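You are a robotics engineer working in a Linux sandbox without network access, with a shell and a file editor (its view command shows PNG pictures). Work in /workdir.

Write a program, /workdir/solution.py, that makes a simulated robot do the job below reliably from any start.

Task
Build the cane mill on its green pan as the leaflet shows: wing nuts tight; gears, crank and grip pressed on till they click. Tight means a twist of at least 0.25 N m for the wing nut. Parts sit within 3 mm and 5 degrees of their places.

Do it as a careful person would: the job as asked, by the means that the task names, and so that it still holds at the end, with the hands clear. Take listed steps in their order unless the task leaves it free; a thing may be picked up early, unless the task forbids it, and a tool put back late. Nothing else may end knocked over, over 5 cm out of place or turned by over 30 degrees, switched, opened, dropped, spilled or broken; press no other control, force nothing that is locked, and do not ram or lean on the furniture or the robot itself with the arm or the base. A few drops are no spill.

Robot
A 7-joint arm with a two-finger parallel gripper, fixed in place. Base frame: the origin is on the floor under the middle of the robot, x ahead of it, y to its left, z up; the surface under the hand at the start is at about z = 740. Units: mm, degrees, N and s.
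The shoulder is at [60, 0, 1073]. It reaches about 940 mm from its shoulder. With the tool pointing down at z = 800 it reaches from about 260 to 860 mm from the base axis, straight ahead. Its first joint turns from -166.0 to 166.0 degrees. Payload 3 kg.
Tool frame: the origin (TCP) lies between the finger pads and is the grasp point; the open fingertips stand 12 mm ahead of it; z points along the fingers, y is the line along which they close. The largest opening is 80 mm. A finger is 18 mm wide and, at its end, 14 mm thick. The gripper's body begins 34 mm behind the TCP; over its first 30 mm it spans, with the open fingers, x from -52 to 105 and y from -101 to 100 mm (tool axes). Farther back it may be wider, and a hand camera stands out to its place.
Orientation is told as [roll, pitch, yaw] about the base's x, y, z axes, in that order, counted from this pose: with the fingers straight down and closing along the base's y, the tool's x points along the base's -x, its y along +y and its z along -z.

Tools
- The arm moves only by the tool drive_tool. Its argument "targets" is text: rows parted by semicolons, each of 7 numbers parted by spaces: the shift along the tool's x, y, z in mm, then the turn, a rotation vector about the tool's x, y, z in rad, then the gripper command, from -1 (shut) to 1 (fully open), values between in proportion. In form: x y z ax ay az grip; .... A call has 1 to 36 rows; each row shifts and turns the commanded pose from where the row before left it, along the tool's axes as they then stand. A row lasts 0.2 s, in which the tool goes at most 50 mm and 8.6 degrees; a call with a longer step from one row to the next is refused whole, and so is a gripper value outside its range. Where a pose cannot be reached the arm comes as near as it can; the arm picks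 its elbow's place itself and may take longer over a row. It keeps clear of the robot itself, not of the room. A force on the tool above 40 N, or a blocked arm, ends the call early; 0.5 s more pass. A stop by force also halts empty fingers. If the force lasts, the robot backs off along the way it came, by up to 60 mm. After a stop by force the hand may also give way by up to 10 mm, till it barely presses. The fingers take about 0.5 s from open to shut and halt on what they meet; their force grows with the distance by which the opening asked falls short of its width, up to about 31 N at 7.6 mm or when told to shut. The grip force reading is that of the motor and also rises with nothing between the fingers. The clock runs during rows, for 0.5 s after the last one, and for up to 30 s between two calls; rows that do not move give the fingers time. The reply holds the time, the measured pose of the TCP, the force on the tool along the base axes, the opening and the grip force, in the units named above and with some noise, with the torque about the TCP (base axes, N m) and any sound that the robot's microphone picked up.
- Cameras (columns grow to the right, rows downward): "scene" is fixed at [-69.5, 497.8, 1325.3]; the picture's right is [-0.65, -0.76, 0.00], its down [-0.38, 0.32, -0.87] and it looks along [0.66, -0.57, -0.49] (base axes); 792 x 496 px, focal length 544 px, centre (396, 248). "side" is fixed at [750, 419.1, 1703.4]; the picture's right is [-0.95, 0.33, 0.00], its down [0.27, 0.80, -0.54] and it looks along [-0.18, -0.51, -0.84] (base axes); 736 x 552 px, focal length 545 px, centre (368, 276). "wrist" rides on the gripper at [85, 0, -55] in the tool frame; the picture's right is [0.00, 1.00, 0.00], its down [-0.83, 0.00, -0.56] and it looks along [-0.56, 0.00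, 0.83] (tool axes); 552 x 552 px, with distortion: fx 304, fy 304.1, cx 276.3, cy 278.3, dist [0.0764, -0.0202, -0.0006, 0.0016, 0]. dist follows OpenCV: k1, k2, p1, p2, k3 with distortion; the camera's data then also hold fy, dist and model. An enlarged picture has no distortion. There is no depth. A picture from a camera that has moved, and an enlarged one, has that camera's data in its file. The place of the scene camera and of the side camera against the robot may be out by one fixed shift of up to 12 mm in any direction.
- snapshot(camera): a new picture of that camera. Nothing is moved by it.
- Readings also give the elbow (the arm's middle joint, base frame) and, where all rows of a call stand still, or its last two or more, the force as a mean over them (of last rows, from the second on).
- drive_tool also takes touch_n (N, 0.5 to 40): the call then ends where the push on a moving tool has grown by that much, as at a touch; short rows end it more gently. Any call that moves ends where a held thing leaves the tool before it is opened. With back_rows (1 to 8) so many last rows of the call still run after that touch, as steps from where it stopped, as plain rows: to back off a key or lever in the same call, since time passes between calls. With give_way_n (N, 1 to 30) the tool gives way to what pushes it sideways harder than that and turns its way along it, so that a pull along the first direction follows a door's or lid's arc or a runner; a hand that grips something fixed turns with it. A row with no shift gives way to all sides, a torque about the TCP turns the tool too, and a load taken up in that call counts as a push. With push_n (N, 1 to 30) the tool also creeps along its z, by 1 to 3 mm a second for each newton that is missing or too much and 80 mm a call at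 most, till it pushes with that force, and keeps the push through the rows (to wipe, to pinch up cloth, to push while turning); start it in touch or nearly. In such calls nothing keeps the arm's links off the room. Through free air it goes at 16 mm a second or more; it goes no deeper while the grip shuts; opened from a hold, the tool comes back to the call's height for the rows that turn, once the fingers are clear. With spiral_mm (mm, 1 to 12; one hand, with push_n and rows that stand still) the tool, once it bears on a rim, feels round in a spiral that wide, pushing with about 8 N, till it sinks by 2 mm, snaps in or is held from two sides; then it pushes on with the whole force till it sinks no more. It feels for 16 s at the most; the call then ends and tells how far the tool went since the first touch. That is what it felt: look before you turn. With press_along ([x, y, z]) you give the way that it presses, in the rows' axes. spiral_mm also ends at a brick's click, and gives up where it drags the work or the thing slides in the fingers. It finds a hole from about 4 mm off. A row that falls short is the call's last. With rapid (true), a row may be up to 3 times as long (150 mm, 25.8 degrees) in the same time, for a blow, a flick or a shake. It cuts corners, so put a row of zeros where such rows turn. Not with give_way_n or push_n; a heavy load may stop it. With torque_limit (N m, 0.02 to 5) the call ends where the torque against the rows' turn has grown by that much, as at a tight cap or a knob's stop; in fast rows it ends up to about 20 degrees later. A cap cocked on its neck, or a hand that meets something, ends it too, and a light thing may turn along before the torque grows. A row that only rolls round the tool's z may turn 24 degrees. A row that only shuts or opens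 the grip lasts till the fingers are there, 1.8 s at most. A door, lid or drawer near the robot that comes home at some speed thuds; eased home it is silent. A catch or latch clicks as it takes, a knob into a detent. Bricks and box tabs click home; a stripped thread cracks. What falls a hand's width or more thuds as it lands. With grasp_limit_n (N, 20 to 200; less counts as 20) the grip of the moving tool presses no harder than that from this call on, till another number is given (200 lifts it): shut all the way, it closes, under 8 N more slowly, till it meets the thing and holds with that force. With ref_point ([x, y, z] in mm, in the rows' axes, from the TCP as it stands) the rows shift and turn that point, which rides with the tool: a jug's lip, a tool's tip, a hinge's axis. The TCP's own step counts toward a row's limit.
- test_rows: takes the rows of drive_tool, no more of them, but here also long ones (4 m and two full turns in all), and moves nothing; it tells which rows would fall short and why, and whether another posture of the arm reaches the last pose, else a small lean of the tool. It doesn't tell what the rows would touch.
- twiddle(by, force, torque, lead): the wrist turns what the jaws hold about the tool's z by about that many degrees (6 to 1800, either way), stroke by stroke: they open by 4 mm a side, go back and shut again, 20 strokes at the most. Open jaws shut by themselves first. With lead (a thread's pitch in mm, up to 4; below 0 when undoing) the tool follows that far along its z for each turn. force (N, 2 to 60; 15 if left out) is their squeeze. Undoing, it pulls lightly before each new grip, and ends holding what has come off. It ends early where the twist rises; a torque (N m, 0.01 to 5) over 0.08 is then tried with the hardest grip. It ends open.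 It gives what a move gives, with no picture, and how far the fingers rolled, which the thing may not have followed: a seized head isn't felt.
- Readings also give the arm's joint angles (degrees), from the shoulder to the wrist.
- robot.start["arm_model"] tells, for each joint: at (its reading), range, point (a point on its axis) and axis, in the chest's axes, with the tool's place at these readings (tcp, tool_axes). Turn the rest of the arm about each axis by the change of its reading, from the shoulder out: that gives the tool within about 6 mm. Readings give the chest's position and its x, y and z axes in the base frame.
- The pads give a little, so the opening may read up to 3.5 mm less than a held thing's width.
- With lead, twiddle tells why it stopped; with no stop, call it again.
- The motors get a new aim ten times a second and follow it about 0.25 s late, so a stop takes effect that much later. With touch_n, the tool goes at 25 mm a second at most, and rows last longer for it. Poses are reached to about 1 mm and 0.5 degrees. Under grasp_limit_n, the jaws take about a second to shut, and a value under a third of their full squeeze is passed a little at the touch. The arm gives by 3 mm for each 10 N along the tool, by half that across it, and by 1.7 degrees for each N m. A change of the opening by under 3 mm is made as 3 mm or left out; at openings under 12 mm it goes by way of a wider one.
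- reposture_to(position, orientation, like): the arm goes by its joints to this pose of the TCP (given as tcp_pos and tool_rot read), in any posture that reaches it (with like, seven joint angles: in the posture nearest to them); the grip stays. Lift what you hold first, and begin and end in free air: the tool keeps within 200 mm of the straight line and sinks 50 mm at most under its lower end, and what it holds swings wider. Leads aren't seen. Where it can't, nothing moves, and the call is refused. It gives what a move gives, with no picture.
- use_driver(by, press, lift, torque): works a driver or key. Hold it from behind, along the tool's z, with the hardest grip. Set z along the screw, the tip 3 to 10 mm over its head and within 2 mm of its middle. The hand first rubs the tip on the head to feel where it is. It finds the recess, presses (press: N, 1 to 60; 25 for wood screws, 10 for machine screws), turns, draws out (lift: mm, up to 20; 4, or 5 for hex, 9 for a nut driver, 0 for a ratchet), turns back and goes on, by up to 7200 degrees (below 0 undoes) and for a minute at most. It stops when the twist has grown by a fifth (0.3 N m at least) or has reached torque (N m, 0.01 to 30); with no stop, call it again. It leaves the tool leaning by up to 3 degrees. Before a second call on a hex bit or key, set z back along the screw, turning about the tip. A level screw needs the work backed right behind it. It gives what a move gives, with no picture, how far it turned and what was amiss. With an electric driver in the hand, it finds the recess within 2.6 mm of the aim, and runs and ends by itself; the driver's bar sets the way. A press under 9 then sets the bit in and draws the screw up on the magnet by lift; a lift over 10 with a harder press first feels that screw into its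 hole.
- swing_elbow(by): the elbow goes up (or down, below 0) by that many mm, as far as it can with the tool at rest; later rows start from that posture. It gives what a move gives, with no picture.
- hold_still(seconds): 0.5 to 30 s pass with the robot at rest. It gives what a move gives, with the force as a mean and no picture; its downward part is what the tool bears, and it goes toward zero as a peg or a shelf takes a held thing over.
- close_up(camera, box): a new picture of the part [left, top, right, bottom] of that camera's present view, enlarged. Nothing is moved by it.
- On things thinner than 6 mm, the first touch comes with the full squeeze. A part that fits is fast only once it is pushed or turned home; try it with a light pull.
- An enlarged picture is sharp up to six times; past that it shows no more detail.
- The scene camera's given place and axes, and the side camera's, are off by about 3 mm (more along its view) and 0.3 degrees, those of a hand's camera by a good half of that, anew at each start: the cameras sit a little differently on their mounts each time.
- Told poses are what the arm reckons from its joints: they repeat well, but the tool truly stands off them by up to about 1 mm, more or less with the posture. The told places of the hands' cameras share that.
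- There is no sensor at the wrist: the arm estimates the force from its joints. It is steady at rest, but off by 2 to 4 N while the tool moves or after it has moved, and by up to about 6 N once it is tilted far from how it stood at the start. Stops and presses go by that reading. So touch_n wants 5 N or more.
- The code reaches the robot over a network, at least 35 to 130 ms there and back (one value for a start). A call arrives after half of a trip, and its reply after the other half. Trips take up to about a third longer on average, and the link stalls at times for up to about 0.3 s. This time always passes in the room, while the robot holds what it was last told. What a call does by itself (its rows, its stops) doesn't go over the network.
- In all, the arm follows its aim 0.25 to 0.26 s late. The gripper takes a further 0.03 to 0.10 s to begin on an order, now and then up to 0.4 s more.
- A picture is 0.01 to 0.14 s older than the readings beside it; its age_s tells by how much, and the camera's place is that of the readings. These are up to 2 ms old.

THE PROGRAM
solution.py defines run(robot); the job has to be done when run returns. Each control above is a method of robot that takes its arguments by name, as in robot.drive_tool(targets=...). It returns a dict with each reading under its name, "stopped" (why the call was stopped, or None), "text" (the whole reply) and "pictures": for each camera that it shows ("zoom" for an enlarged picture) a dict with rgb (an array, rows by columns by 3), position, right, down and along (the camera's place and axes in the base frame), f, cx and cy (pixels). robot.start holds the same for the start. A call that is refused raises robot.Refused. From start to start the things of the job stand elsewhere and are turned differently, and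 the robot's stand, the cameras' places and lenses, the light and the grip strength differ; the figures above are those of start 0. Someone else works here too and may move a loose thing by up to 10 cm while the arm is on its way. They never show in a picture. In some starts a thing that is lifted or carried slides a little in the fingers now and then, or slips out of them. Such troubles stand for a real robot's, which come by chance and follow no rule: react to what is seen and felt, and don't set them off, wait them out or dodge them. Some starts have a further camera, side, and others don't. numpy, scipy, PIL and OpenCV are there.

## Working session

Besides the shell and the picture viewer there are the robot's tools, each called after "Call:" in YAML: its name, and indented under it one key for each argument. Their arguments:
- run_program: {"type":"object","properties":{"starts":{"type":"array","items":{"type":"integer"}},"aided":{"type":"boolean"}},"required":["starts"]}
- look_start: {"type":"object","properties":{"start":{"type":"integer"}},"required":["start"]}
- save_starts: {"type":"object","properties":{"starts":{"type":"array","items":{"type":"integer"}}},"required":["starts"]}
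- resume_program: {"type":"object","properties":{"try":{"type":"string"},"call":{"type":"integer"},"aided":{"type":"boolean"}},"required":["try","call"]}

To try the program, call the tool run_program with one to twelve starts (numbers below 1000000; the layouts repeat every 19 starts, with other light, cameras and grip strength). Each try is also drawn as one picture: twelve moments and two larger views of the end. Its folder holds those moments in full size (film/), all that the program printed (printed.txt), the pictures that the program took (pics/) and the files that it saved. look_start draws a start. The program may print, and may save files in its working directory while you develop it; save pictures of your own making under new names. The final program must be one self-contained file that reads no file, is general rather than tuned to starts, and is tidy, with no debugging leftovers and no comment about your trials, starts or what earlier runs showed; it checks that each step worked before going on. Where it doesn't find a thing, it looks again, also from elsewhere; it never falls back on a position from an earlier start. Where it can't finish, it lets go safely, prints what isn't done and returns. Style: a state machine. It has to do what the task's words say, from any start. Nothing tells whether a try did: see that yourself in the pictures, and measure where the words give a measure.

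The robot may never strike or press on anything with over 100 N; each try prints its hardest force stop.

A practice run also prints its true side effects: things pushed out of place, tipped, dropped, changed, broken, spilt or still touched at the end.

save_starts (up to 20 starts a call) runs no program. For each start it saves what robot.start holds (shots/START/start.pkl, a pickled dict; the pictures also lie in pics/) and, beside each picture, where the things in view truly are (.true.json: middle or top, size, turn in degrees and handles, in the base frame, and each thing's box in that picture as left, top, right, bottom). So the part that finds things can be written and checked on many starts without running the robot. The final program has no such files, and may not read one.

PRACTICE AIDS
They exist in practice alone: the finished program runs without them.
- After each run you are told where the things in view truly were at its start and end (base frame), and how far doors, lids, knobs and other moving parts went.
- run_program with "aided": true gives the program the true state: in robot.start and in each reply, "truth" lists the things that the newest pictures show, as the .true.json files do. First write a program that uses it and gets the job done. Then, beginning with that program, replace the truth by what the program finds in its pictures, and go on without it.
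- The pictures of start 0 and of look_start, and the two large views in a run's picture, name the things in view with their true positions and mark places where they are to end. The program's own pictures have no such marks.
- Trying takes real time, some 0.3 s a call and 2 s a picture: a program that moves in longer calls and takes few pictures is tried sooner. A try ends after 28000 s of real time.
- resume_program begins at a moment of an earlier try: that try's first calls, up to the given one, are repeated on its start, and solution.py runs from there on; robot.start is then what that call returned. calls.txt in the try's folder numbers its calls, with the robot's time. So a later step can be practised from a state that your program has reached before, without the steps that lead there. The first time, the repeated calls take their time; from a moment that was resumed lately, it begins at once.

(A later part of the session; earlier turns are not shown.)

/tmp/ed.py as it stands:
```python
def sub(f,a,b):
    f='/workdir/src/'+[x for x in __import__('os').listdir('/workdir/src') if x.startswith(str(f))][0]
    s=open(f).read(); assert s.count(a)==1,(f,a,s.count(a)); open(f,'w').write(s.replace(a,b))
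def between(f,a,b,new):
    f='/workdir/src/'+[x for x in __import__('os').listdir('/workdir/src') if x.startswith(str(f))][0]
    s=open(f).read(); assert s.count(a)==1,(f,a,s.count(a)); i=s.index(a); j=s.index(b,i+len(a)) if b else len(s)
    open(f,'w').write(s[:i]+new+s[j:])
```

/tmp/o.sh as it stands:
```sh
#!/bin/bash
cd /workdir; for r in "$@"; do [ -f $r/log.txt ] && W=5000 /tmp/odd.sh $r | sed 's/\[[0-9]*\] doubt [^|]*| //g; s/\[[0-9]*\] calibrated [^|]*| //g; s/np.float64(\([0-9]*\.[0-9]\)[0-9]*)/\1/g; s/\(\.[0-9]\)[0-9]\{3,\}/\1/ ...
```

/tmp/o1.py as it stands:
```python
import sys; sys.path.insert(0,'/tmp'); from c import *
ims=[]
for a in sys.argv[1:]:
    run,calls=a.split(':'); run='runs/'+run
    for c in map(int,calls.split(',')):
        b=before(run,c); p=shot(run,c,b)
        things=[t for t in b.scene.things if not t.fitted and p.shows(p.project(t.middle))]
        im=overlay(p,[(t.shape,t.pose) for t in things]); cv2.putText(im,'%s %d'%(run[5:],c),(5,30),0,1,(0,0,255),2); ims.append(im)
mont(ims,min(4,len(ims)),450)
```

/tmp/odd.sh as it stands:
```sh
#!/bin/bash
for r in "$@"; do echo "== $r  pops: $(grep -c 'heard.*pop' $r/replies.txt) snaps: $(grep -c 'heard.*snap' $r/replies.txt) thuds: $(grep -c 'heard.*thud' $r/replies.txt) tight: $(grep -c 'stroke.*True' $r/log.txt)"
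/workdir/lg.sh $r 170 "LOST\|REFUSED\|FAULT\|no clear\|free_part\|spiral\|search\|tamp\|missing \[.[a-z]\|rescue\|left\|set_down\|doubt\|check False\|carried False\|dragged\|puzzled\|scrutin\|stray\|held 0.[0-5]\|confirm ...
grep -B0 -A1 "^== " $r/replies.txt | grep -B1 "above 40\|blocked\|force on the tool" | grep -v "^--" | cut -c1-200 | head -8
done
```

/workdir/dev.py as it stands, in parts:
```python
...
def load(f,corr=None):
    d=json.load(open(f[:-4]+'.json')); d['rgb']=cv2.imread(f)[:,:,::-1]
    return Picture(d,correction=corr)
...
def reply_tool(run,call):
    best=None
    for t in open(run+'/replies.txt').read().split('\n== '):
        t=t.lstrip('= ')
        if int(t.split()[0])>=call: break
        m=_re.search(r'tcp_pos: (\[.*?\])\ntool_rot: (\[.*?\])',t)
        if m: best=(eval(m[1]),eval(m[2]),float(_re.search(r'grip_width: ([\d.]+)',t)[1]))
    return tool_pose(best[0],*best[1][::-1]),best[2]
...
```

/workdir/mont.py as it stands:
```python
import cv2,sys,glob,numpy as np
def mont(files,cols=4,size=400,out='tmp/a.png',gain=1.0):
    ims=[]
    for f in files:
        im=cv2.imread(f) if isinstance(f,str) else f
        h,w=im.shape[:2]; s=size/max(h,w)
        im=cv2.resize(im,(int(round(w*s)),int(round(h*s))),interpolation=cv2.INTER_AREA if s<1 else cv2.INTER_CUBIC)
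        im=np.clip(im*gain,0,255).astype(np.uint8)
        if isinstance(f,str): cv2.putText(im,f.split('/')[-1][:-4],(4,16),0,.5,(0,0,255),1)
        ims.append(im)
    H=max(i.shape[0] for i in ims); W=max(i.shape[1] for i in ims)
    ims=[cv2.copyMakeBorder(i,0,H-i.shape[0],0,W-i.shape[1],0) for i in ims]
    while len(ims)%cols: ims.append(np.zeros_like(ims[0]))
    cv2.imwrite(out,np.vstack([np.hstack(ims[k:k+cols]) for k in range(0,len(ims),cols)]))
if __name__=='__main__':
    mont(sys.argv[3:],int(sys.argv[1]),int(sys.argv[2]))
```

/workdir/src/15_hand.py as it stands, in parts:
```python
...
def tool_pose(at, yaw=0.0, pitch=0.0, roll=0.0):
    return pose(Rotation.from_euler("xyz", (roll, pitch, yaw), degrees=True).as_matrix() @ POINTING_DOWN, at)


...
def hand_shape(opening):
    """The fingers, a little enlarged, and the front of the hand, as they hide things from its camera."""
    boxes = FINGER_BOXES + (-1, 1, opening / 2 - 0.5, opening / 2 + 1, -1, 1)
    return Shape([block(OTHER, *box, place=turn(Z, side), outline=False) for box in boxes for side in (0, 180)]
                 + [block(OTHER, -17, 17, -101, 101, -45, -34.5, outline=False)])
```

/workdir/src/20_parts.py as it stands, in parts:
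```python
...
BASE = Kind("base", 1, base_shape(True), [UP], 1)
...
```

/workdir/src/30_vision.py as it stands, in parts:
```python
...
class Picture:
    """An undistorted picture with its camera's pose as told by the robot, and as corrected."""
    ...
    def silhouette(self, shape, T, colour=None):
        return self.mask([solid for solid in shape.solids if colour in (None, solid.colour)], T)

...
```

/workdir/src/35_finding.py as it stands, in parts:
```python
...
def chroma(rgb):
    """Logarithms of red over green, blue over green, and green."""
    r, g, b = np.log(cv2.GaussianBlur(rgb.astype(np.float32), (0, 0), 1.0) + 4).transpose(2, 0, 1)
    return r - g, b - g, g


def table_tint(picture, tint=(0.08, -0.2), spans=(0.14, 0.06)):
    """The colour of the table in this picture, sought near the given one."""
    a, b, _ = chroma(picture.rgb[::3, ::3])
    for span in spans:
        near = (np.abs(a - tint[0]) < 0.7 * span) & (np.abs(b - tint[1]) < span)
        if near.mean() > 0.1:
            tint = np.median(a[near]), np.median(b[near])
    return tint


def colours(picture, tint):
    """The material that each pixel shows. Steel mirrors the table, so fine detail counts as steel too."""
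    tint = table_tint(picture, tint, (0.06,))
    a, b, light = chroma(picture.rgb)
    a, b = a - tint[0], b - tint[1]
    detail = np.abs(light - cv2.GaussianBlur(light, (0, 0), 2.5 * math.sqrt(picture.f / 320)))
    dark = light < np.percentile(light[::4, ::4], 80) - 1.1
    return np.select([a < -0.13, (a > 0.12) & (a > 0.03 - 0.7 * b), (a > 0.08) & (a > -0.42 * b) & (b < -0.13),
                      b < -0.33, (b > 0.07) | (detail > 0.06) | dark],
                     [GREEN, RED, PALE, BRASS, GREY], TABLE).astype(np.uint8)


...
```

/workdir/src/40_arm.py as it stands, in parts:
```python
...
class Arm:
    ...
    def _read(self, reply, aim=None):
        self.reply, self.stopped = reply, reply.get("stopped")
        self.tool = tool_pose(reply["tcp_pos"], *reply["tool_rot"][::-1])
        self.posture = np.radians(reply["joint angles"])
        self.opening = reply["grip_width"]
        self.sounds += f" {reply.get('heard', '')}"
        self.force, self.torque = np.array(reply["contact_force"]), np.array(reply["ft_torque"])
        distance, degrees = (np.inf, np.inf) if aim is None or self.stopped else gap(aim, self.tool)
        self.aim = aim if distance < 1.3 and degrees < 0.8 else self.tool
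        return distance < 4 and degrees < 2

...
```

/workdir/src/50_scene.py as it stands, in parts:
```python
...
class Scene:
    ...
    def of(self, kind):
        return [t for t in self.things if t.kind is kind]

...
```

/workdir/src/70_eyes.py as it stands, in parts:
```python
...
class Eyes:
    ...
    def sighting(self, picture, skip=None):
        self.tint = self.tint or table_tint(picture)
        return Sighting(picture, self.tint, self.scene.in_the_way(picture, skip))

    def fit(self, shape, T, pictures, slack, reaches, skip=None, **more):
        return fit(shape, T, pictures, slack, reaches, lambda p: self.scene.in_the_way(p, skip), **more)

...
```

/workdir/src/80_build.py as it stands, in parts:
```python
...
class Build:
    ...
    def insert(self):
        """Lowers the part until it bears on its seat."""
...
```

```bash
cd /workdir && W=1500 /tmp/o.sh runs/033_start52 runs/033_start63 runs/033_start59 runs/033_start64; echo; grep -v posture runs/033_start60/log.txt | awk '/calibrated/{f=1} f' | head -70 | cut -c1-170
```

```text
== runs/033_start52  pops: 0 snaps: 2 thuds: 1 tight: 2
[64] rescue grasp at [-11.1 -2.2 29.2] span 61.87 tilt [47.4] drag None | [79] set_down grip | [160] set_down side roller | [313] c wing nut 0.0 | [315] c wing nut 0.0 | [317] c wing nut 0.0 | [317] search wing nut | [334] scrutinised wing nut 0.84 0.85 (0.0, 0.1) | [638] LOST slip 0.0 [780.4 -136.6 957.6] | [640] search steel gear | [660] set_down steel gear | [667] c steel gear 0.25 | [669] c steel gear 0.19 | [669] search steel gear | [688] set_down steel gear | [695] c steel gear 0.26 | [697] c steel gear 0.16 | [697] search steel gear | [715] set_down steel gear | [722] c steel gear 0.28 | [724] c steel gear 0.17 | [724] search steel gear | [741] set_down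 steel gear | [750] c steel gear 0.28 | [752] c steel gear 0.17 | [752] search steel gear | [770] set_down steel gear | [777] c steel gear 0.27 | [779] c steel gear 0.16 | [779] search steel gear | [796] set_down steel gear | [805] c steel gear 0.28 | [807] c steel gear 0.18 | [807] search steel gear | [825] set_down steel gear | [832] c steel gear 0.24 | [834] c steel gear 0.19 | [834] search steel gear | [852] set_down steel gear | [859] c steel gear 0.26 | [861] c steel gear 0.18 | [861] search steel gear | [880] set_down steel gear | [885] give_up steel gear | 
== runs/033_start63  pops: 0 snaps: 0 thuds: 0 tight: 0
[69] c strainer 0.0 | [71] c strainer 0.0 | [73] c strainer 0.0 | [73] search strainer | [86] scrutinised strainer 0.84 0.84 (0.0, 10.3) | [102] set_down wing nut | [152] give_up strainer | 
== runs/033_start59  pops: 0 snaps: 5 thuds: 2 tight: 2
[130] set_down side roller | [206] LOST slip 0.0 [527.6 221 982.1] | [208] search sleeve | [220] puzzled sleeve 0.87 [526.4 160.5 780.7] 90.14 3 [526.4 163.5 778.2] | [251] LOST slip 0.0 [556.6 187.1 985.3] | [253] search sleeve | [300] rescue grasp at [-6.9 0 66] span 22.0 tilt [0] drag [-91.9 77.1 0] | [311] dragged None [0.5 -3.7 4.1] | [717] set_down crank | [771] set_down grip | [789] LOST slip 0.0 [483.4 -268.3 804.1] | [791] search grip | [819] free_part grip | 
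== runs/033_start64  pops: 0 snaps: 5 thuds: 0 tight: 2
[578] set_down crank | 
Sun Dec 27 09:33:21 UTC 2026

[1162 1911s] calibrated [ 0.4 -1.1 -0.3 -0.   1.2 -0.3] [631.7  99.6 739.3]
[1162 1911s] STATE begin_step 
[1162 1911s] STATE choose wing nut
[1165 1926s]   confirm wing nut 0.49 0 [-23.6   1.6   0. ] 8.74
[1167 1926s]   recognise crank 0.4 0.19 [1005.  -33.  752.] 0.48
[1175 1939s]   scrutinised wing nut 0.39 0.43 (np.float64(11.684858513275842), 28.44973504433023)
[1175 1939s] STATE improvise wing nut
[1175 1939s]   rescue grasp at [ 0.3 -0.  22.8] span 46.24 tilt [39.5] drag None
[1175 1939s] STATE approach wing nut
[1179 1956s]   confirm wing nut 0.22 0 [-17.5   0.6   0. ] 0.65
[1179 1956s] STATE choose wing nut
[1184 1962s]   confirm wing nut 0.58 0 [15.  -3.2 -0. ] 2.1
[1186 1962s]   recognise crank 0.53 0.31 [903. -32. 752.] 0.99
[1187 1962s]   recognise crank 0.5 0.22 [881.  52. 752.] 0.47
[1188 1962s]   recognise grip 0.73 0.45 [899. -44. 753.] 1.0
[1189 1962s]   recognise steel gear 0.38 0.2 [1082.  191.  770.] 1.0
[1190 1962s]   recognise steel gear 0.45 0.28 [1062.  137.  770.] 1.0
[1191 1962s]   recognise steel gear 0.89 0.58 [962. 118. 770.] 1.0
[1192 1962s]   recognise steel gear 0.54 0.45 [1059.  -63.  760.] 0.98
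[1193 1962s]   recognise steel gear 0.86 0.62 [912.  76. 770.] 1.0
[1194 1962s]   recognise steel gear 0.44 0.26 [883.  36. 770.] 0.82
[1195 1962s]   recognise steel gear 0.4 0.17 [812. 139. 770.] 1.0
[1196 1962s]   recognise steel gear 0.83 0.57 [908.  73. 770.] 0.93
[1197 1962s]   recognise steel gear 0.37 0.26 [1024.   92.  770.] 1.0
[1198 1962s]   recognise steel gear 0.38 0.17 [885.  47. 770.] 0.47
[1205 1999s]   scrutinised wing nut 0.42 0.53 (np.float64(17.870258444980823), 25.47281588958867)
[1205 1999s] STATE improvise wing nut
[1205 1999s] STATE choose strainer
[1207 2006s]   confirm strainer 0.64 0 [17.3  3.9  0.1] 3.35
[1209 2006s]   recognise crank 0.69 0.32 [901. 128. 760.] 0.82
[1210 2006s]   recognise crank 0.45 0.11 [731. 108. 752.] 0.74
[1211 2006s]   recognise grip 0.72 0.41 [902. -30. 768.] 1.0
[1212 2006s]   recognise steel gear 0.61 0.38 [971.  77. 770.] 1.0
[1213 2006s]   recognise steel gear 0.65 0.36 [874.  48. 770.] 0.85
[1214 2006s]   recognise steel gear 0.28 0.01 [828.  14. 770.] 1.0
[1215 2006s]   recognise steel gear 0.27 0.01 [834.   7. 770.] 1.0
[1222 2037s]   scrutinised strainer 0.33 0.45 (np.float64(15.926617397567819), 6.200974122643088)
[1222 2037s]   move 4.89 False grasp at [-2.6  0.  26.5] w 42 tilt [30.3] at [904.7  74.8 760.4]
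[1222 2037s] STATE approach strainer
[1226 2048s]   confirm strainer 0.64 0 [ 8.4 -1.5 -0.2] 8.12
[1226 2048s] STATE choose strainer
[1228 2049s]   confirm strainer 0.67 0 [2.  6.9 0. ] 2.13
[1230 2049s]   recognise crank 0.75 0.38 [937.  39. 760.] 0.91
[1231 2049s]   recognise crank 0.43 0.13 [874. -20. 752.] 0.53
[1232 2049s]   recognise crank 0.78 0.43 [917. 155. 752.] 0.9
[1233 2049s]   recognise crank 0.69 0.4 [919. -28. 752.] 1.0
[1234 2049s]   recognise grip 0.75 0.45 [899. -37. 768.] 1.0
[1235 2049s]   recognise grip 0.69 0.49 [923. 115. 768.] 0.88
[1236 2049s]   recognise steel gear 0.41 0.15 [885. 136. 770.] 1.0
[1237 2049s]   recognise steel gear 0.71 0.47 [964.  65. 770.] 1.0
[1238 2049s]   recognise steel gear 0.38 0.1 [867.  46. 770.] 1.0
[1239 2049s]   recognise steel gear 0.47 0.3 [876.  29. 770.] 1.0
[1240 2049s]   recognise steel gear 0.41 0.15 [884. 123. 770.] 1.0
[1241 2049s]   recognise steel gear 0.27 0.07 [864. 189. 770.] 1.0
[1242 2049s]   recognise steel gear 0.39 0.15 [882. 103. 770.] 1.0
[1243 2049s]   recognise steel gear 0.42 0.11 [809. 141. 770.] 0.68
[1243 2049s]   move 5.07 False grasp at [-2.6  0.  26.5] w 42 tilt [30.] at [915.2  80.2 760.3]
[1243 2049s] STATE approach strainer
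[1247 2086s]   confirm strainer 0.61 0 [ 0.5 -1.2 -0.3] 1.05
[1247 2086s] STATE grasp strainer
[1251 2093s]   at grasp stopped in row 7: the force on the tool changed by as much as was asked; the commanded pose now lies on the row's line, as far along as the tool g
[1253 2096s] STATE choose strainer
[1256 2098s]   confirm strainer 0.64 0 [-0.  -5.6 -0. ] 5.38
[1258 2098s]   recognise crank 0.76 0.42 [947.  37. 760.] 1.0
[1259 2098s]   recognise crank 0.57 0.31 [909. -18. 752.] 1.0
[1260 2098s]   recognise crank 0.68 0.35 [927. -21. 752.] 1.0
[1261 2098s]   recognise grip 0.77 0.5 [903. -36. 768.] 1.0
[1262 2098s]   recognise steel gear 0.68 0.45 [970.  53. 770.] 1.0
[1269 2126s]   scrutinised strainer 0.39 0.55 (np.float64(18.64961990283205), 30.68547070524288)
[1269 2126s]   move 5.02 False grasp at [-1.8  1.1 27.1] w 42 tilt [36.6] at [916.1  75.1 780.7]
```

```bash
cd /workdir && grep -v posture runs/033_start60/log.txt | head -40 | cut -c1-170; ls runs/033_start60/pics | head -20; du -sh runs; df -h /workdir | tail -1; grep -h 'leaflet' runs/0[23]*/log.txt | awk '{print $4}' | sort -n | tr '\n' ' '
```

```text
[0 0s] STATE find_mill 
[3 1s]   recognise base 0.47 0.09 [950. 279. 828.] 0.77
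[7 6s]   recognise base 0.38 0.11 [ 669. -452.  828.] 0.95
[11 13s]   recognise base 0.45 0.03 [895. 587. 828.] 0.98
[12 13s]   recognise base 0.26 0.06 [490. 382. 828.] 1.0
[20 37s]   recognise base 0.45 0.09 [325. 556. 828.] 0.93
[24 45s]   recognise base 0.55 0.22 [610.  77. 828.] 0.79
[25 45s]   recognise base 0.32 0.03 [ 677. -499.  828.] 0.77
[26 45s]   recognise base 0.39 0.16 [702.  12. 828.] 0.67
[30 52s]   recognise base 1.07 0.69 [611.  99. 827.] 1.0
[30 52s] STATE survey 
[33 58s]   leaflet 0.09 [928.  455.3 740. ] -71.03 0.09 0.05
[36 62s]   leaflet 0.18 [969.1 162.4 740. ] -120.76 0.18 0.15
[39 67s]   leaflet 0.16 [1191.6 -132.   740.1] -59.19 0.16 0.13
[43 71s]   recognise sleeve 0.5 0.28 [868. 201. 750.] 0.75
[44 71s]   recognise crank 0.63 0.3 [878. -34. 753.] 1.0
[45 71s]   recognise crank 0.5 0.22 [599. 393. 753.] 1.0
[46 71s]   recognise sleeve 0.63 0.29 [693. -49. 788.] 0.43
[47 71s]   recognise wing nut 0.46 0.22 [666. 432. 750.] 1.0
[48 71s]   recognise strainer 0.35 0.07 [800. 187. 761.] 0.87
[49 71s]   recognise strainer 0.36 0.05 [570. 268. 761.] 0.33
[50 71s]   recognise steel gear 0.31 0.02 [762.  -4. 752.] 1.0
[54 89s]   recognise sleeve 0.33 0.07 [ 459. -331.  751.] 1.0
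[55 89s]   recognise strainer 0.42 0.13 [496. -95. 761.] 0.99
[56 89s]   recognise wing nut 0.25 0.0 [ 585. -197.  750.] 1.0
[57 89s]   recognise strainer 0.18 0.01 [ 523. -219.  761.] 1.0
[58 89s]   recognise wing nut 0.34 0.15 [541. -74. 750.] 0.56
[62 102s]   recognise sleeve 0.92 0.47 [655. 482. 752.] 1.0
[63 102s]   recognise sleeve 1.4 0.92 [605. 382. 794.] 1.0
[64 102s]   recognise crank 0.53 0.2 [853. 285. 761.] 0.52
[65 102s]   recognise crank 0.25 0.0 [837. 469. 761.] 0.78
[66 102s]   recognise crank 0.54 0.23 [876. 235. 761.] 0.73
[67 102s]   recognise side roller 0.68 0.29 [510. 820. 767.] 0.9
[68 102s]   recognise side roller 1.17 0.78 [537. 557. 810.] 1.0
[69 102s]   recognise peg board 0.64 0.35 [604. 922. 754.] 1.0
[70 102s]   recognise strainer 0.35 0.11 [618. 332. 761.] 1.0
[71 102s]   recognise wing nut 0.43 0.26 [668. 463. 751.] 1.0
[72 102s]   recognise strainer 0.42 0.21 [514. 283. 761.] 0.9
[73 102s]   recognise steel gear 0.31 0.1 [569. 360. 771.] 0.97
[74 102s]   recognise steel gear 0.35 0.29 [649. 525. 761.] 1.0
000_scene.json
000_scene.png
000_side.json
000_side.png
000_wrist.json
000_wrist.png
002_zoom.json
002_zoom.png
003_zoom.json
003_zoom.png
007_zoom.json
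007_zoom.png
008_zoom.json
008_zoom.png
012_zoom.json
012_zoom.png
013_zoom.json
013_zoom.png
014_zoom.json
014_zoom.png
8.1G	runs
/dev/vda        252G  9.7G   72G  12% /
0.09 0.16 0.18 0.29 0.3 0.31 0.33 0.33 0.34 0.34 0.34 0.34 0.35 0.35 0.36 0.36 0.36 0.36 0.36 0.36 0.36 0.36 0.36 0.36 0.37 0.37 0.37 0.37 0.37 0.38 0.38 0.38 0.38 0.39 0.39 0.39 0.39 0.39 0.39 0.39 0.4 0.4 0.4 0.4 0.4 0.4 0.4 0.4 0.4 0.41 0.41 0.41 0.42 0.42 0.42 0.42 0.42 0.43 0.43 0.43 0.45 0.45 0.45 0.45 0.46 0.47 0.48 0.5 
```

View /workdir/runs/033_start60/film.png

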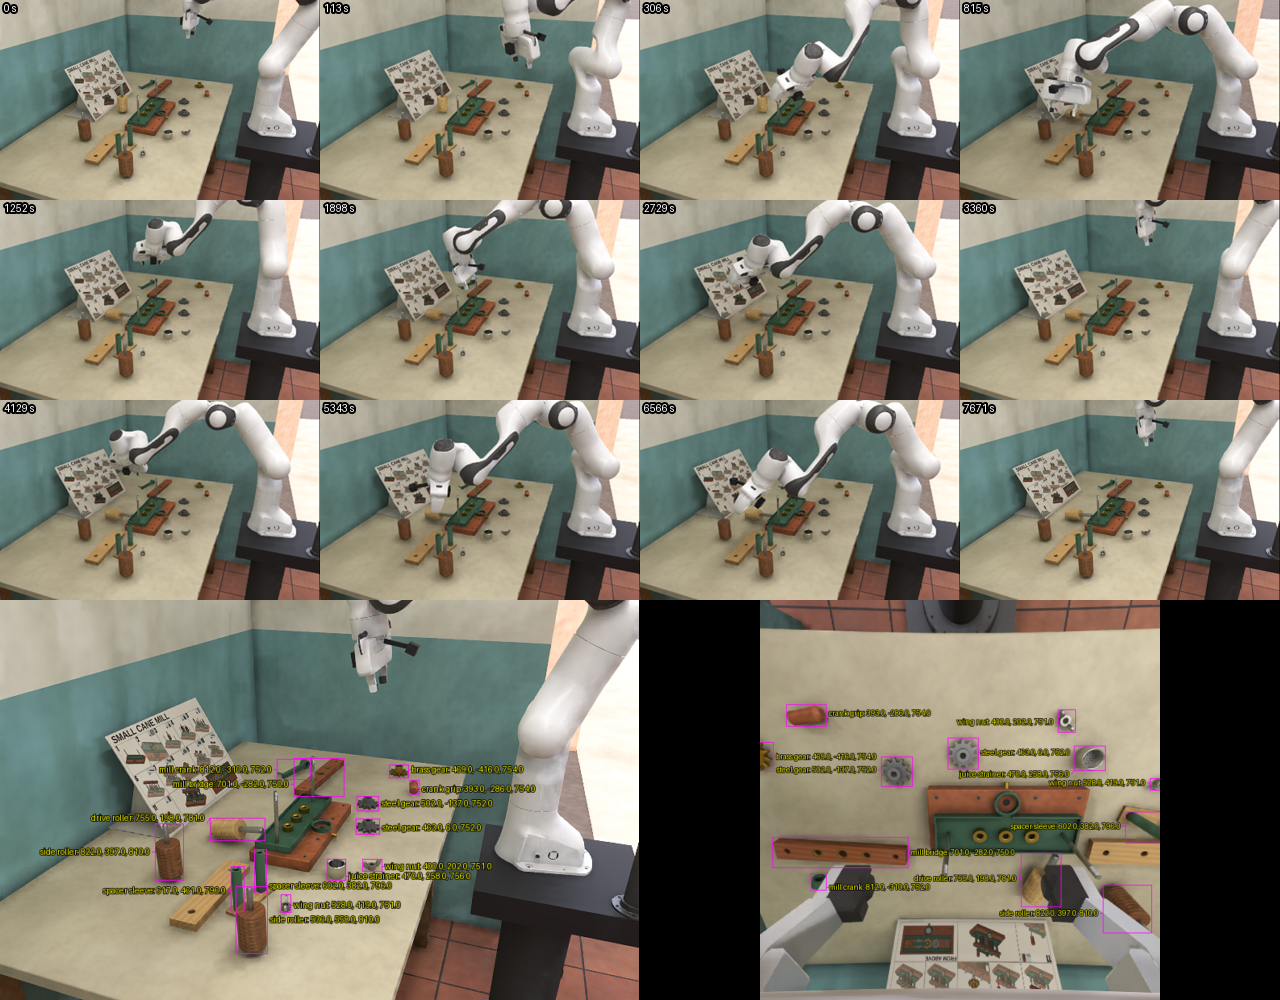

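```bash
cd /workdir && cat > /tmp/lab.py <<'EOF'
import sys; sys.path.insert(0,'/workdir')
from dev import *
PAL=np.array([(200,200,200),(0,0,200),(120,200,255),(0,160,0),(0,200,200),(80,80,80),(255,0,255)],np.uint8)
def first(run):
    return load(sorted(glob.glob(run+'/pics/*_zoom.png'),key=lambda f:int(f.split('/')[-1].split('_')[0]))[0])
if __name__=='__main__':
    ims=[]
    for run in sys.argv[1:]:
        p=first('runs/'+run); tint=table_tint(p); a,b,l=chroma(p.rgb); print(run,tint,np.median(a),np.median(b))
        ims+=[p.rgb[:,:,::-1].copy(),PAL[colours(p,tint)]]
    mont(ims,4,450)
EOF
python3 /tmp/lab.py 033_start60 033_start61; cat > /tmp/t1.py <<'EOF'
import sys; sys.path.insert(0,'/tmp'); from lab import *
seen={}
for run in sorted(glob.glob('runs/0[23]*')):
    s=int(run.split('start')[1].split('_')[0]) if run.split('start')[1].isdigit() else None
    if s is None or s in seen or not glob.glob(run+'/pics/002_zoom.png'): continue
    seen[s]=table_tint(first(run))
print({k:np.round(v,2).tolist() for k,v in sorted(seen.items())})
EOF
python3 /tmp/t1.py
```

```text
033_start60 (0.08, -0.2) -0.05450678 -0.09929943
033_start61 (np.float32(-0.008007526), np.float32(-0.16418791)) -0.008955479 -0.1599791
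{0: [0.05000000074505806, -0.20000000298023224], 1: [0.09000000357627869, -0.23999999463558197], 2: [0.05000000074505806, -0.1599999964237213], 3: [0.07999999821186066, -0.2199999988079071], 10: [0.09000000357627869, -0.25], 11: [0.09000000357627869, -0.20000000298023224], 13: [0.07000000029802322, -0.25], 14: [0.07999999821186066, -0.15000000596046448], 15: [0.05000000074505806, -0.1899999976158142], 20: [0.009999999776482582, -0.18000000715255737], 26: [0.009999999776482582, -0.12999999523162842], 28: [0.07999999821186066, -0.23000000417232513], 33: [0.009999999776482582, -0.17000000178813934], 36: [0.05000000074505806, -0.15000000596046448], 37: [0.009999999776482582, -0.11999999731779099], 40: [-0.009999999776482582, -0.14000000059604645], 42: [0.03999999910593033, -0.18000000715255737], 44: [0.07999999821186066, -0.1599999964237213], 47: [0.03999999910593033, -0.18000000715255737], 50: [0.009999999776482582, -0.1599999964237213], 53: [0.009999999776482582, -0.17000000178813934], 55: [-0.019999999552965164, -0.15000000596046448], 56: [0.07000000029802322, -0.17000000178813934], 60: [0.08, -0.2], 61: [-0.009999999776482582, -0.1599999964237213], 63: [0.03999999910593033, -0.14000000059604645]}
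```

View /workdir/tmp/a.png

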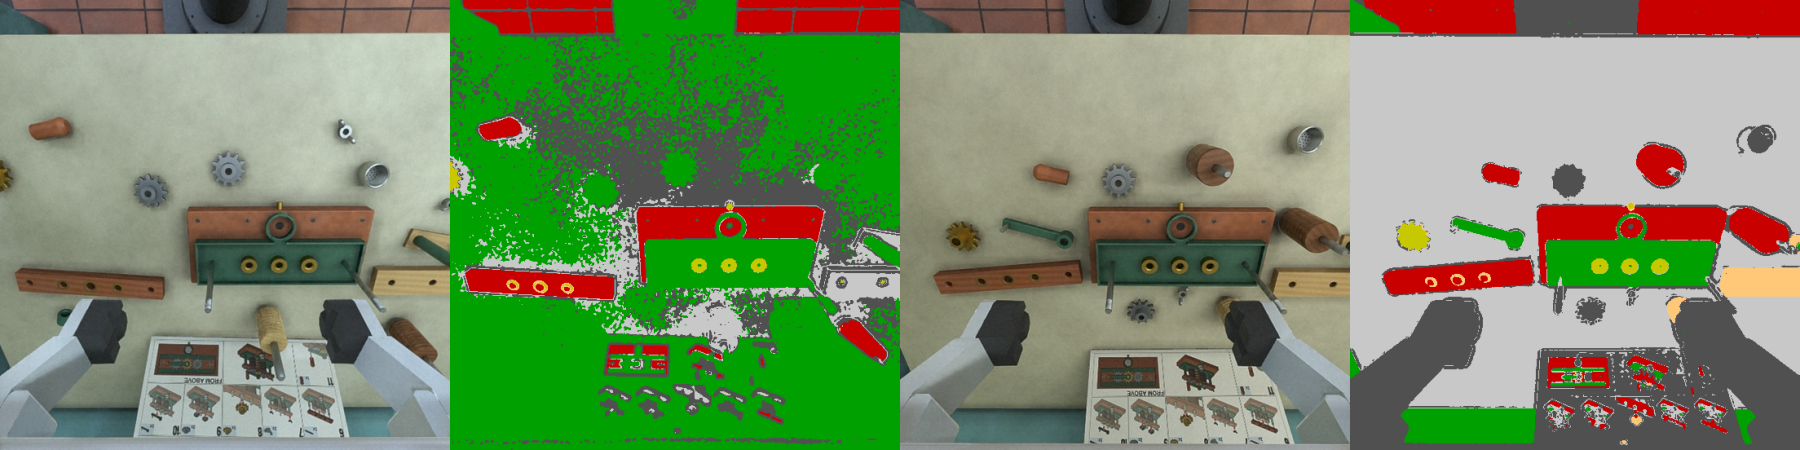

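Call:
save_starts:
  starts: [200,201,202,203,204,205,206,207,208,209,210,211,212,213,215,216,217,218,219,221]

```text
shots/200: start.pkl, pics/000_scene.true.json, pics/000_wrist.true.json, pics/000_side.true.json
shots/201: start.pkl, pics/000_scene.true.json, pics/000_wrist.true.json, pics/000_side.true.json
shots/202: start.pkl, pics/000_scene.true.json, pics/000_wrist.true.json, pics/000_side.true.json
shots/203: start.pkl, pics/000_scene.true.json, pics/000_wrist.true.json, pics/000_side.true.json
shots/204: start.pkl, pics/000_scene.true.json, pics/000_wrist.true.json, pics/000_side.true.json
shots/205: start.pkl, pics/000_scene.true.json, pics/000_wrist.true.json, pics/000_side.true.json
shots/206: start.pkl, pics/000_scene.true.json, pics/000_wrist.true.json, pics/000_side.true.json
shots/207: start.pkl, pics/000_scene.true.json, pics/000_wrist.true.json, pics/000_side.true.json
shots/208: start.pkl, pics/000_scene.true.json, pics/000_wrist.true.json, pics/000_side.true.json
shots/209: start.pkl, pics/000_scene.true.json, pics/000_wrist.true.json, pics/000_side.true.json
shots/210: start.pkl, pics/000_scene.true.json, pics/000_wrist.true.json, pics/000_side.true.json
shots/211: start.pkl, pics/000_scene.true.json, pics/000_wrist.true.json, pics/000_side.true.json
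shots/212: start.pkl, pics/000_scene.true.json, pics/000_wrist.true.json, pics/000_side.true.json
shots/213: start.pkl, pics/000_scene.true.json, pics/000_wrist.true.json, pics/000_side.true.json
shots/215: start.pkl, pics/000_scene.true.json, pics/000_wrist.true.json, pics/000_side.true.json
shots/216: start.pkl, pics/000_scene.true.json, pics/000_wrist.true.json, pics/000_side.true.json
shots/217: start.pkl, pics/000_scene.true.json, pics/000_wrist.true.json, pics/000_side.true.json
shots/218: start.pkl, pics/000_scene.true.json, pics/000_wrist.true.json, pics/000_side.true.json
shots/219: start.pkl, pics/000_scene.true.json, pics/000_wrist.true.json, pics/000_side.true.json
shots/221: start.pkl, pics/000_scene.true.json, pics/000_wrist.true.json, pics/000_side.true.json
```

```bash
cd /workdir && grep -v posture runs/033_start52/log.txt | awk '/^\[638 /{f=1} f' | head -42 | cut -c1-170; grep -v posture runs/033_start63/log.txt | awk '/^\[73 /{f=1} f' | head -24 | cut -c1-170; head -30 runs/033_start63/replies.txt | grep chest; python3 /tmp/o1.py 033_start52:650,667,669,695
```

```text
[638 951s]   carried False True tilt [7.6] 0.0 stopped in row 4: the held thing left the tool; the commanded pose is now the measured one
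[638 951s] STATE recover steel gear
[638 951s]   LOST stopped in row 4: the held thing left the tool; the commanded pose is now the measured one 0.0 [ 780.4 -136.6  957.6]
[640 954s] STATE search steel gear
[643 957s]   recognise steel gear 1.27 0.86 [ 797. -208.  752.] 1.0
[643 957s] missing []
[643 957s] STATE choose steel gear
[645 960s]   confirm steel gear 0.91 0 [ 1.1 -0.6  0.3] 0.23
[646 960s]   move 12.92 False grasp at [-0.  0.  4.] w 63 tilt [0.] at [ 797.9 -208.7  752.4]
[646 960s] STATE approach steel gear
[649 968s]   confirm steel gear 0.79 0 [-0.4  0.  -0.2] 0.56
[649 968s] STATE grasp steel gear
[652 972s]   at grasp None [ 0.4  0.9 -0.2] [2.  0.3 1.4]
[653 974s]   width 62.4 63 37.0 [2.  0.3 1.4]
[653 974s] STATE lift steel gear
[655 976s]   held 0.79 [-0.2  1.1  0. ] [ 0.2 -0.2  0.3]
[655 976s] STATE carry steel gear
[660 987s]   carried True False tilt [46.6] 62.4 None
[660 987s] STATE set_down steel gear
[661 987s]   held 0.78 [-0.1  0.1 -0.2] [ 0.   0.  -0.1]
[663 992s]   set down stopped in row 6:  -0.24 [2.5 0.3 1.3]
[663 992s] STATE leave steel gear
[665 994s] STATE choose steel gear
[667 995s]   confirm steel gear 0.25 0 [12.2 10.5 -0. ] 0.36
[669 999s]   confirm steel gear 0.19 0 [10.  12.7 -0.1] 0.08
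[669 999s] STATE search steel gear
[673 1003s]   recognise steel gear 1.3 0.88 [ 418. -361.  752.] 1.0
[673 1003s] missing []
[673 1003s] STATE choose steel gear
[675 1007s]   confirm steel gear 0.89 0 [0.2 0.3 0.1] 0.89
[676 1007s]   move 13.38 False grasp at [-1.1  0.   4.2] w 63 tilt [22.5] at [ 418.4 -360.5  752.2]
[676 1007s] STATE approach steel gear
[680 1014s]   confirm steel gear 0.79 0 [ 0.1  0.3 -0.1] 0.41
[680 1014s] STATE grasp steel gear
[683 1019s]   at grasp None [-0.  -0.3 -1.3] [2.4 0.5 2.7]
[684 1021s]   width 62.4 63 37.0 [2.2 0.5 2.7]
[684 1021s] STATE lift steel gear
[686 1023s]   held 0.83 [ 0.  -0.3 -0.2] [ 0.2  0.2 -0.1]
[686 1023s] STATE carry steel gear
[688 1029s]   carried True False tilt [24.9] 62.4 None
[688 1029s] STATE set_down steel gear
[689 1029s]   held 0.85 [-0.2 -0.1 -0.2] [-0.1  0.   0.4]
[73 115s]   confirm strainer 0.0 0 [0. 0. 0.] 0.0
[73 115s] STATE search strainer
[76 118s]   recognise strainer 1.32 0.92 [788. 602. 755.] 1.0
[76 118s] missing []
[76 118s] STATE choose strainer
[78 121s]   confirm strainer 0.91 0 [-1.3  0.5 -0.1] 1.39
[78 121s]   holes 0.4 0.95
[86 131s]   scrutinised strainer 0.84 0.84 (np.float64(0.034802556975053085), 10.381350309918865)
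[86 131s] STATE improvise strainer
[86 131s] STATE choose wing nut
[88 164s]   confirm wing nut 0.84 0 [-0.3  1.1 -0.1] 0.28
[89 164s]   move 4.33 False grasp at [ 0.   0.  14.5] w 20.0 tilt [0.3] at [598.4 575.6 749.8]
[89 164s] STATE approach wing nut
[93 179s]   confirm wing nut 0.75 0 [ 0.  -0.6 -0.2] 0.3
[93 179s] STATE grasp wing nut
[96 184s]   at grasp None [-0.  -0.8 -0.2] [0.6 0.4 0.2]
[97 185s]   width 18.9 20.0 35.8 [0.8 0.7 0.1]
[97 185s] STATE lift wing nut
[99 187s]   held 0.81 [-0.4 -1.  -0.6] [-0.1  0.1 -0. ]
[99 187s] STATE carry wing nut
[102 197s]   carried True False tilt [0.2] 18.9 None
[102 197s] STATE set_down wing nut
[103 197s]   held 0.85 [ 0.1 -0.1 -0.1] [ 0.  -0.2  0. ]
[105 199s]   set down None -0.84 [-1.  -1.4  3.6]
chest position: [-0.2, 0.0, 1073.0]
chest axes: [[1.0, 0.0, 0.0], [0.0, 1.0, 0.0001], [0.0, -0.0001, 1.0]]
chest position: [-0.1, 0.1, 1073.0]
chest axes: [[1.0, 0.0, 0.0], [0.0, 1.0, 0.0], [0.0, 0.0, 1.0]]Traceback (most recent call last):
  File "/tmp/o1.py", line 6, in <module>
    b=before(run,c); p=shot(run,c,b)
                       ~~~~^^^^^^^^^
  File "/workdir/dev.py", line 77, in shot
    p=pic(run,call,b.arm.correction); p.tool,p.opening=reply_tool(run,call)
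  File "/workdir/dev.py", line 58, in pic
    return load(files[calls.index(call)],corr)
                      ~~~~~~~~~~~^^^^^^
ValueError: 650 is not in list
```

View /workdir/tmp/a.png

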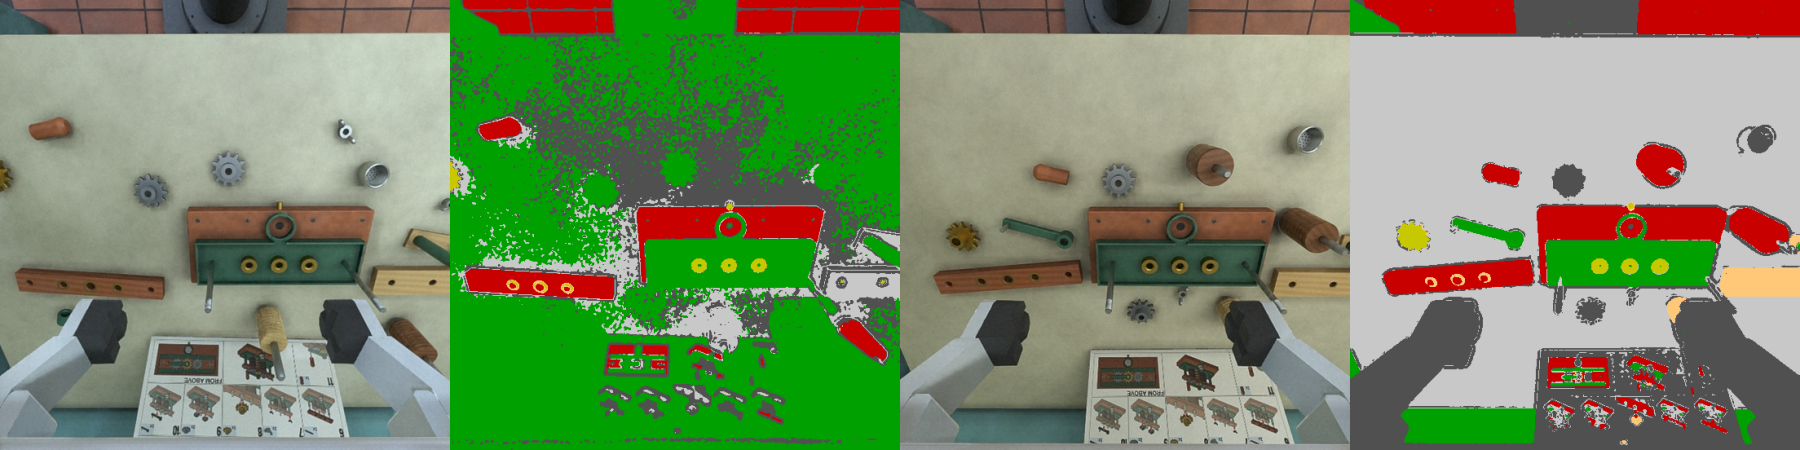

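```bash
cd /workdir && cat > /tmp/e5.py <<'EOF'
import sys; sys.path.insert(0,'/tmp')
from ed import *
between('35','def table_tint(','def colours(','''def commonest_tint(picture):
    """The muted colour that fills most of the picture beside the hand."""
    free = picture.silhouette(hand_shape(round(picture.opening)), picture.tool) == 0
    a, b, _ = chroma(picture.rgb)
    counts, reds, blues = np.histogram2d(a[free], b[free], 60, ((-0.25, 0.35), (-0.48, 0.12)))
    i, j = np.unravel_index(cv2.GaussianBlur(counts, (0, 0), 2).argmax(), counts.shape)
    return table_tint(picture, (reds[i], blues[j]))


def table_tint(picture, tint):
    """The colour of the table in this picture, sought near the given one."""
    a, b, _ = chroma(picture.rgb[::3, ::3])
    near = (np.abs(a - tint[0]) < 0.042) & (np.abs(b - tint[1]) < 0.06)
    return (np.median(a[near]), np.median(b[near])) if near.mean() > 0.1 else tint


''')
sub('35','table_tint(picture, tint, (0.06,))','table_tint(picture, tint)')
sub('70','''        self.tint = self.tint or table_tint(picture)
''','''        if not self.scene.of(BASE):
            self.tint = commonest_tint(picture)
''')
EOF
python3 /tmp/e5.py; cat > /tmp/t1.py <<'EOF'
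import sys; sys.path.insert(0,'/tmp'); from lab import *
res=[]
for d in sorted(glob.glob('shots/*')):
    s=pickle.load(open(d+'/start.pkl','rb')); p=Picture(s['pictures']['wrist'],tool_pose(s['tcp_pos'],*s['tool_rot'][::-1]),80)
    t=commonest_tint(p); res.append((d[6:],t,p,np.percentile(p.rgb[...,1],70)))
print([(n,round(float(t[0]),2),round(float(t[1]),2),int(l)) for n,t,p,l in res])
pick=[min(res,key=lambda r:r[1][0]),max(res,key=lambda r:r[1][0]),min(res,key=lambda r:r[3]),max(res,key=lambda r:r[3])]
ims=[]
for n,t,p,l in pick: ims+=[p.rgb[:,:,::-1].copy(),PAL[colours(p,t)]]; print(n)
run='runs/033_start60'; p=first(run); p.tool,p.opening=reply_tool(run,2); t=commonest_tint(p); print(t); ims+=[p.rgb[:,:,::-1].copy(),PAL[colours(p,t)]]
mont(ims,4,380)
EOF
python3 /tmp/t1.py
```

```text
[('0', 0.05, -0.2, 174), ('1', 0.09, -0.25, 142), ('10', 0.09, -0.25, 180), ('11', 0.09, -0.24, 138), ('12', 0.1, -0.24, 149), ('13', 0.07, -0.26, 152), ('14', 0.09, -0.16, 188), ('15', 0.05, -0.2, 194), ('16', 0.08, -0.2, 140), ('17', 0.04, -0.2, 150), ('18', 0.16, -0.3, 139), ('2', 0.05, -0.17, 158), ('200', 0.07, -0.23, 148), ('201', 0.06, -0.16, 194), ('202', 0.04, -0.19, 184), ('203', 0.05, -0.19, 173), ('204', 0.09, -0.2, 174), ('205', 0.06, -0.2, 175), ('206', 0.03, -0.17, 190), ('207', -0.01, -0.15, 161), ('208', -0.04, -0.14, 201), ('209', 0.08, -0.23, 162), ('210', 0.02, -0.19, 141), ('211', 0.04, -0.22, 143), ('212', 0.06, -0.21, 185), ('213', 0.05, -0.18, 170), ('215', 0.04, -0.21, 156), ('216', 0.11, -0.25, 154), ('217', 0.06, -0.21, 206), ('218', 0.07, -0.2, 202), ('219', 0.08, -0.21, 158), ('221', -0.0, -0.13, 174), ('3', 0.08, -0.22, 193), ('4', 0.1, -0.21, 170), ('6', 0.04, -0.17, 171), ('7', 0.05, -0.21, 162), ('8', 0.03, -0.18, 166), ('9', 0.07, -0.17, 154)]
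208
18
11
217
(np.float32(-0.05306959), np.float32(-0.10375023))
```

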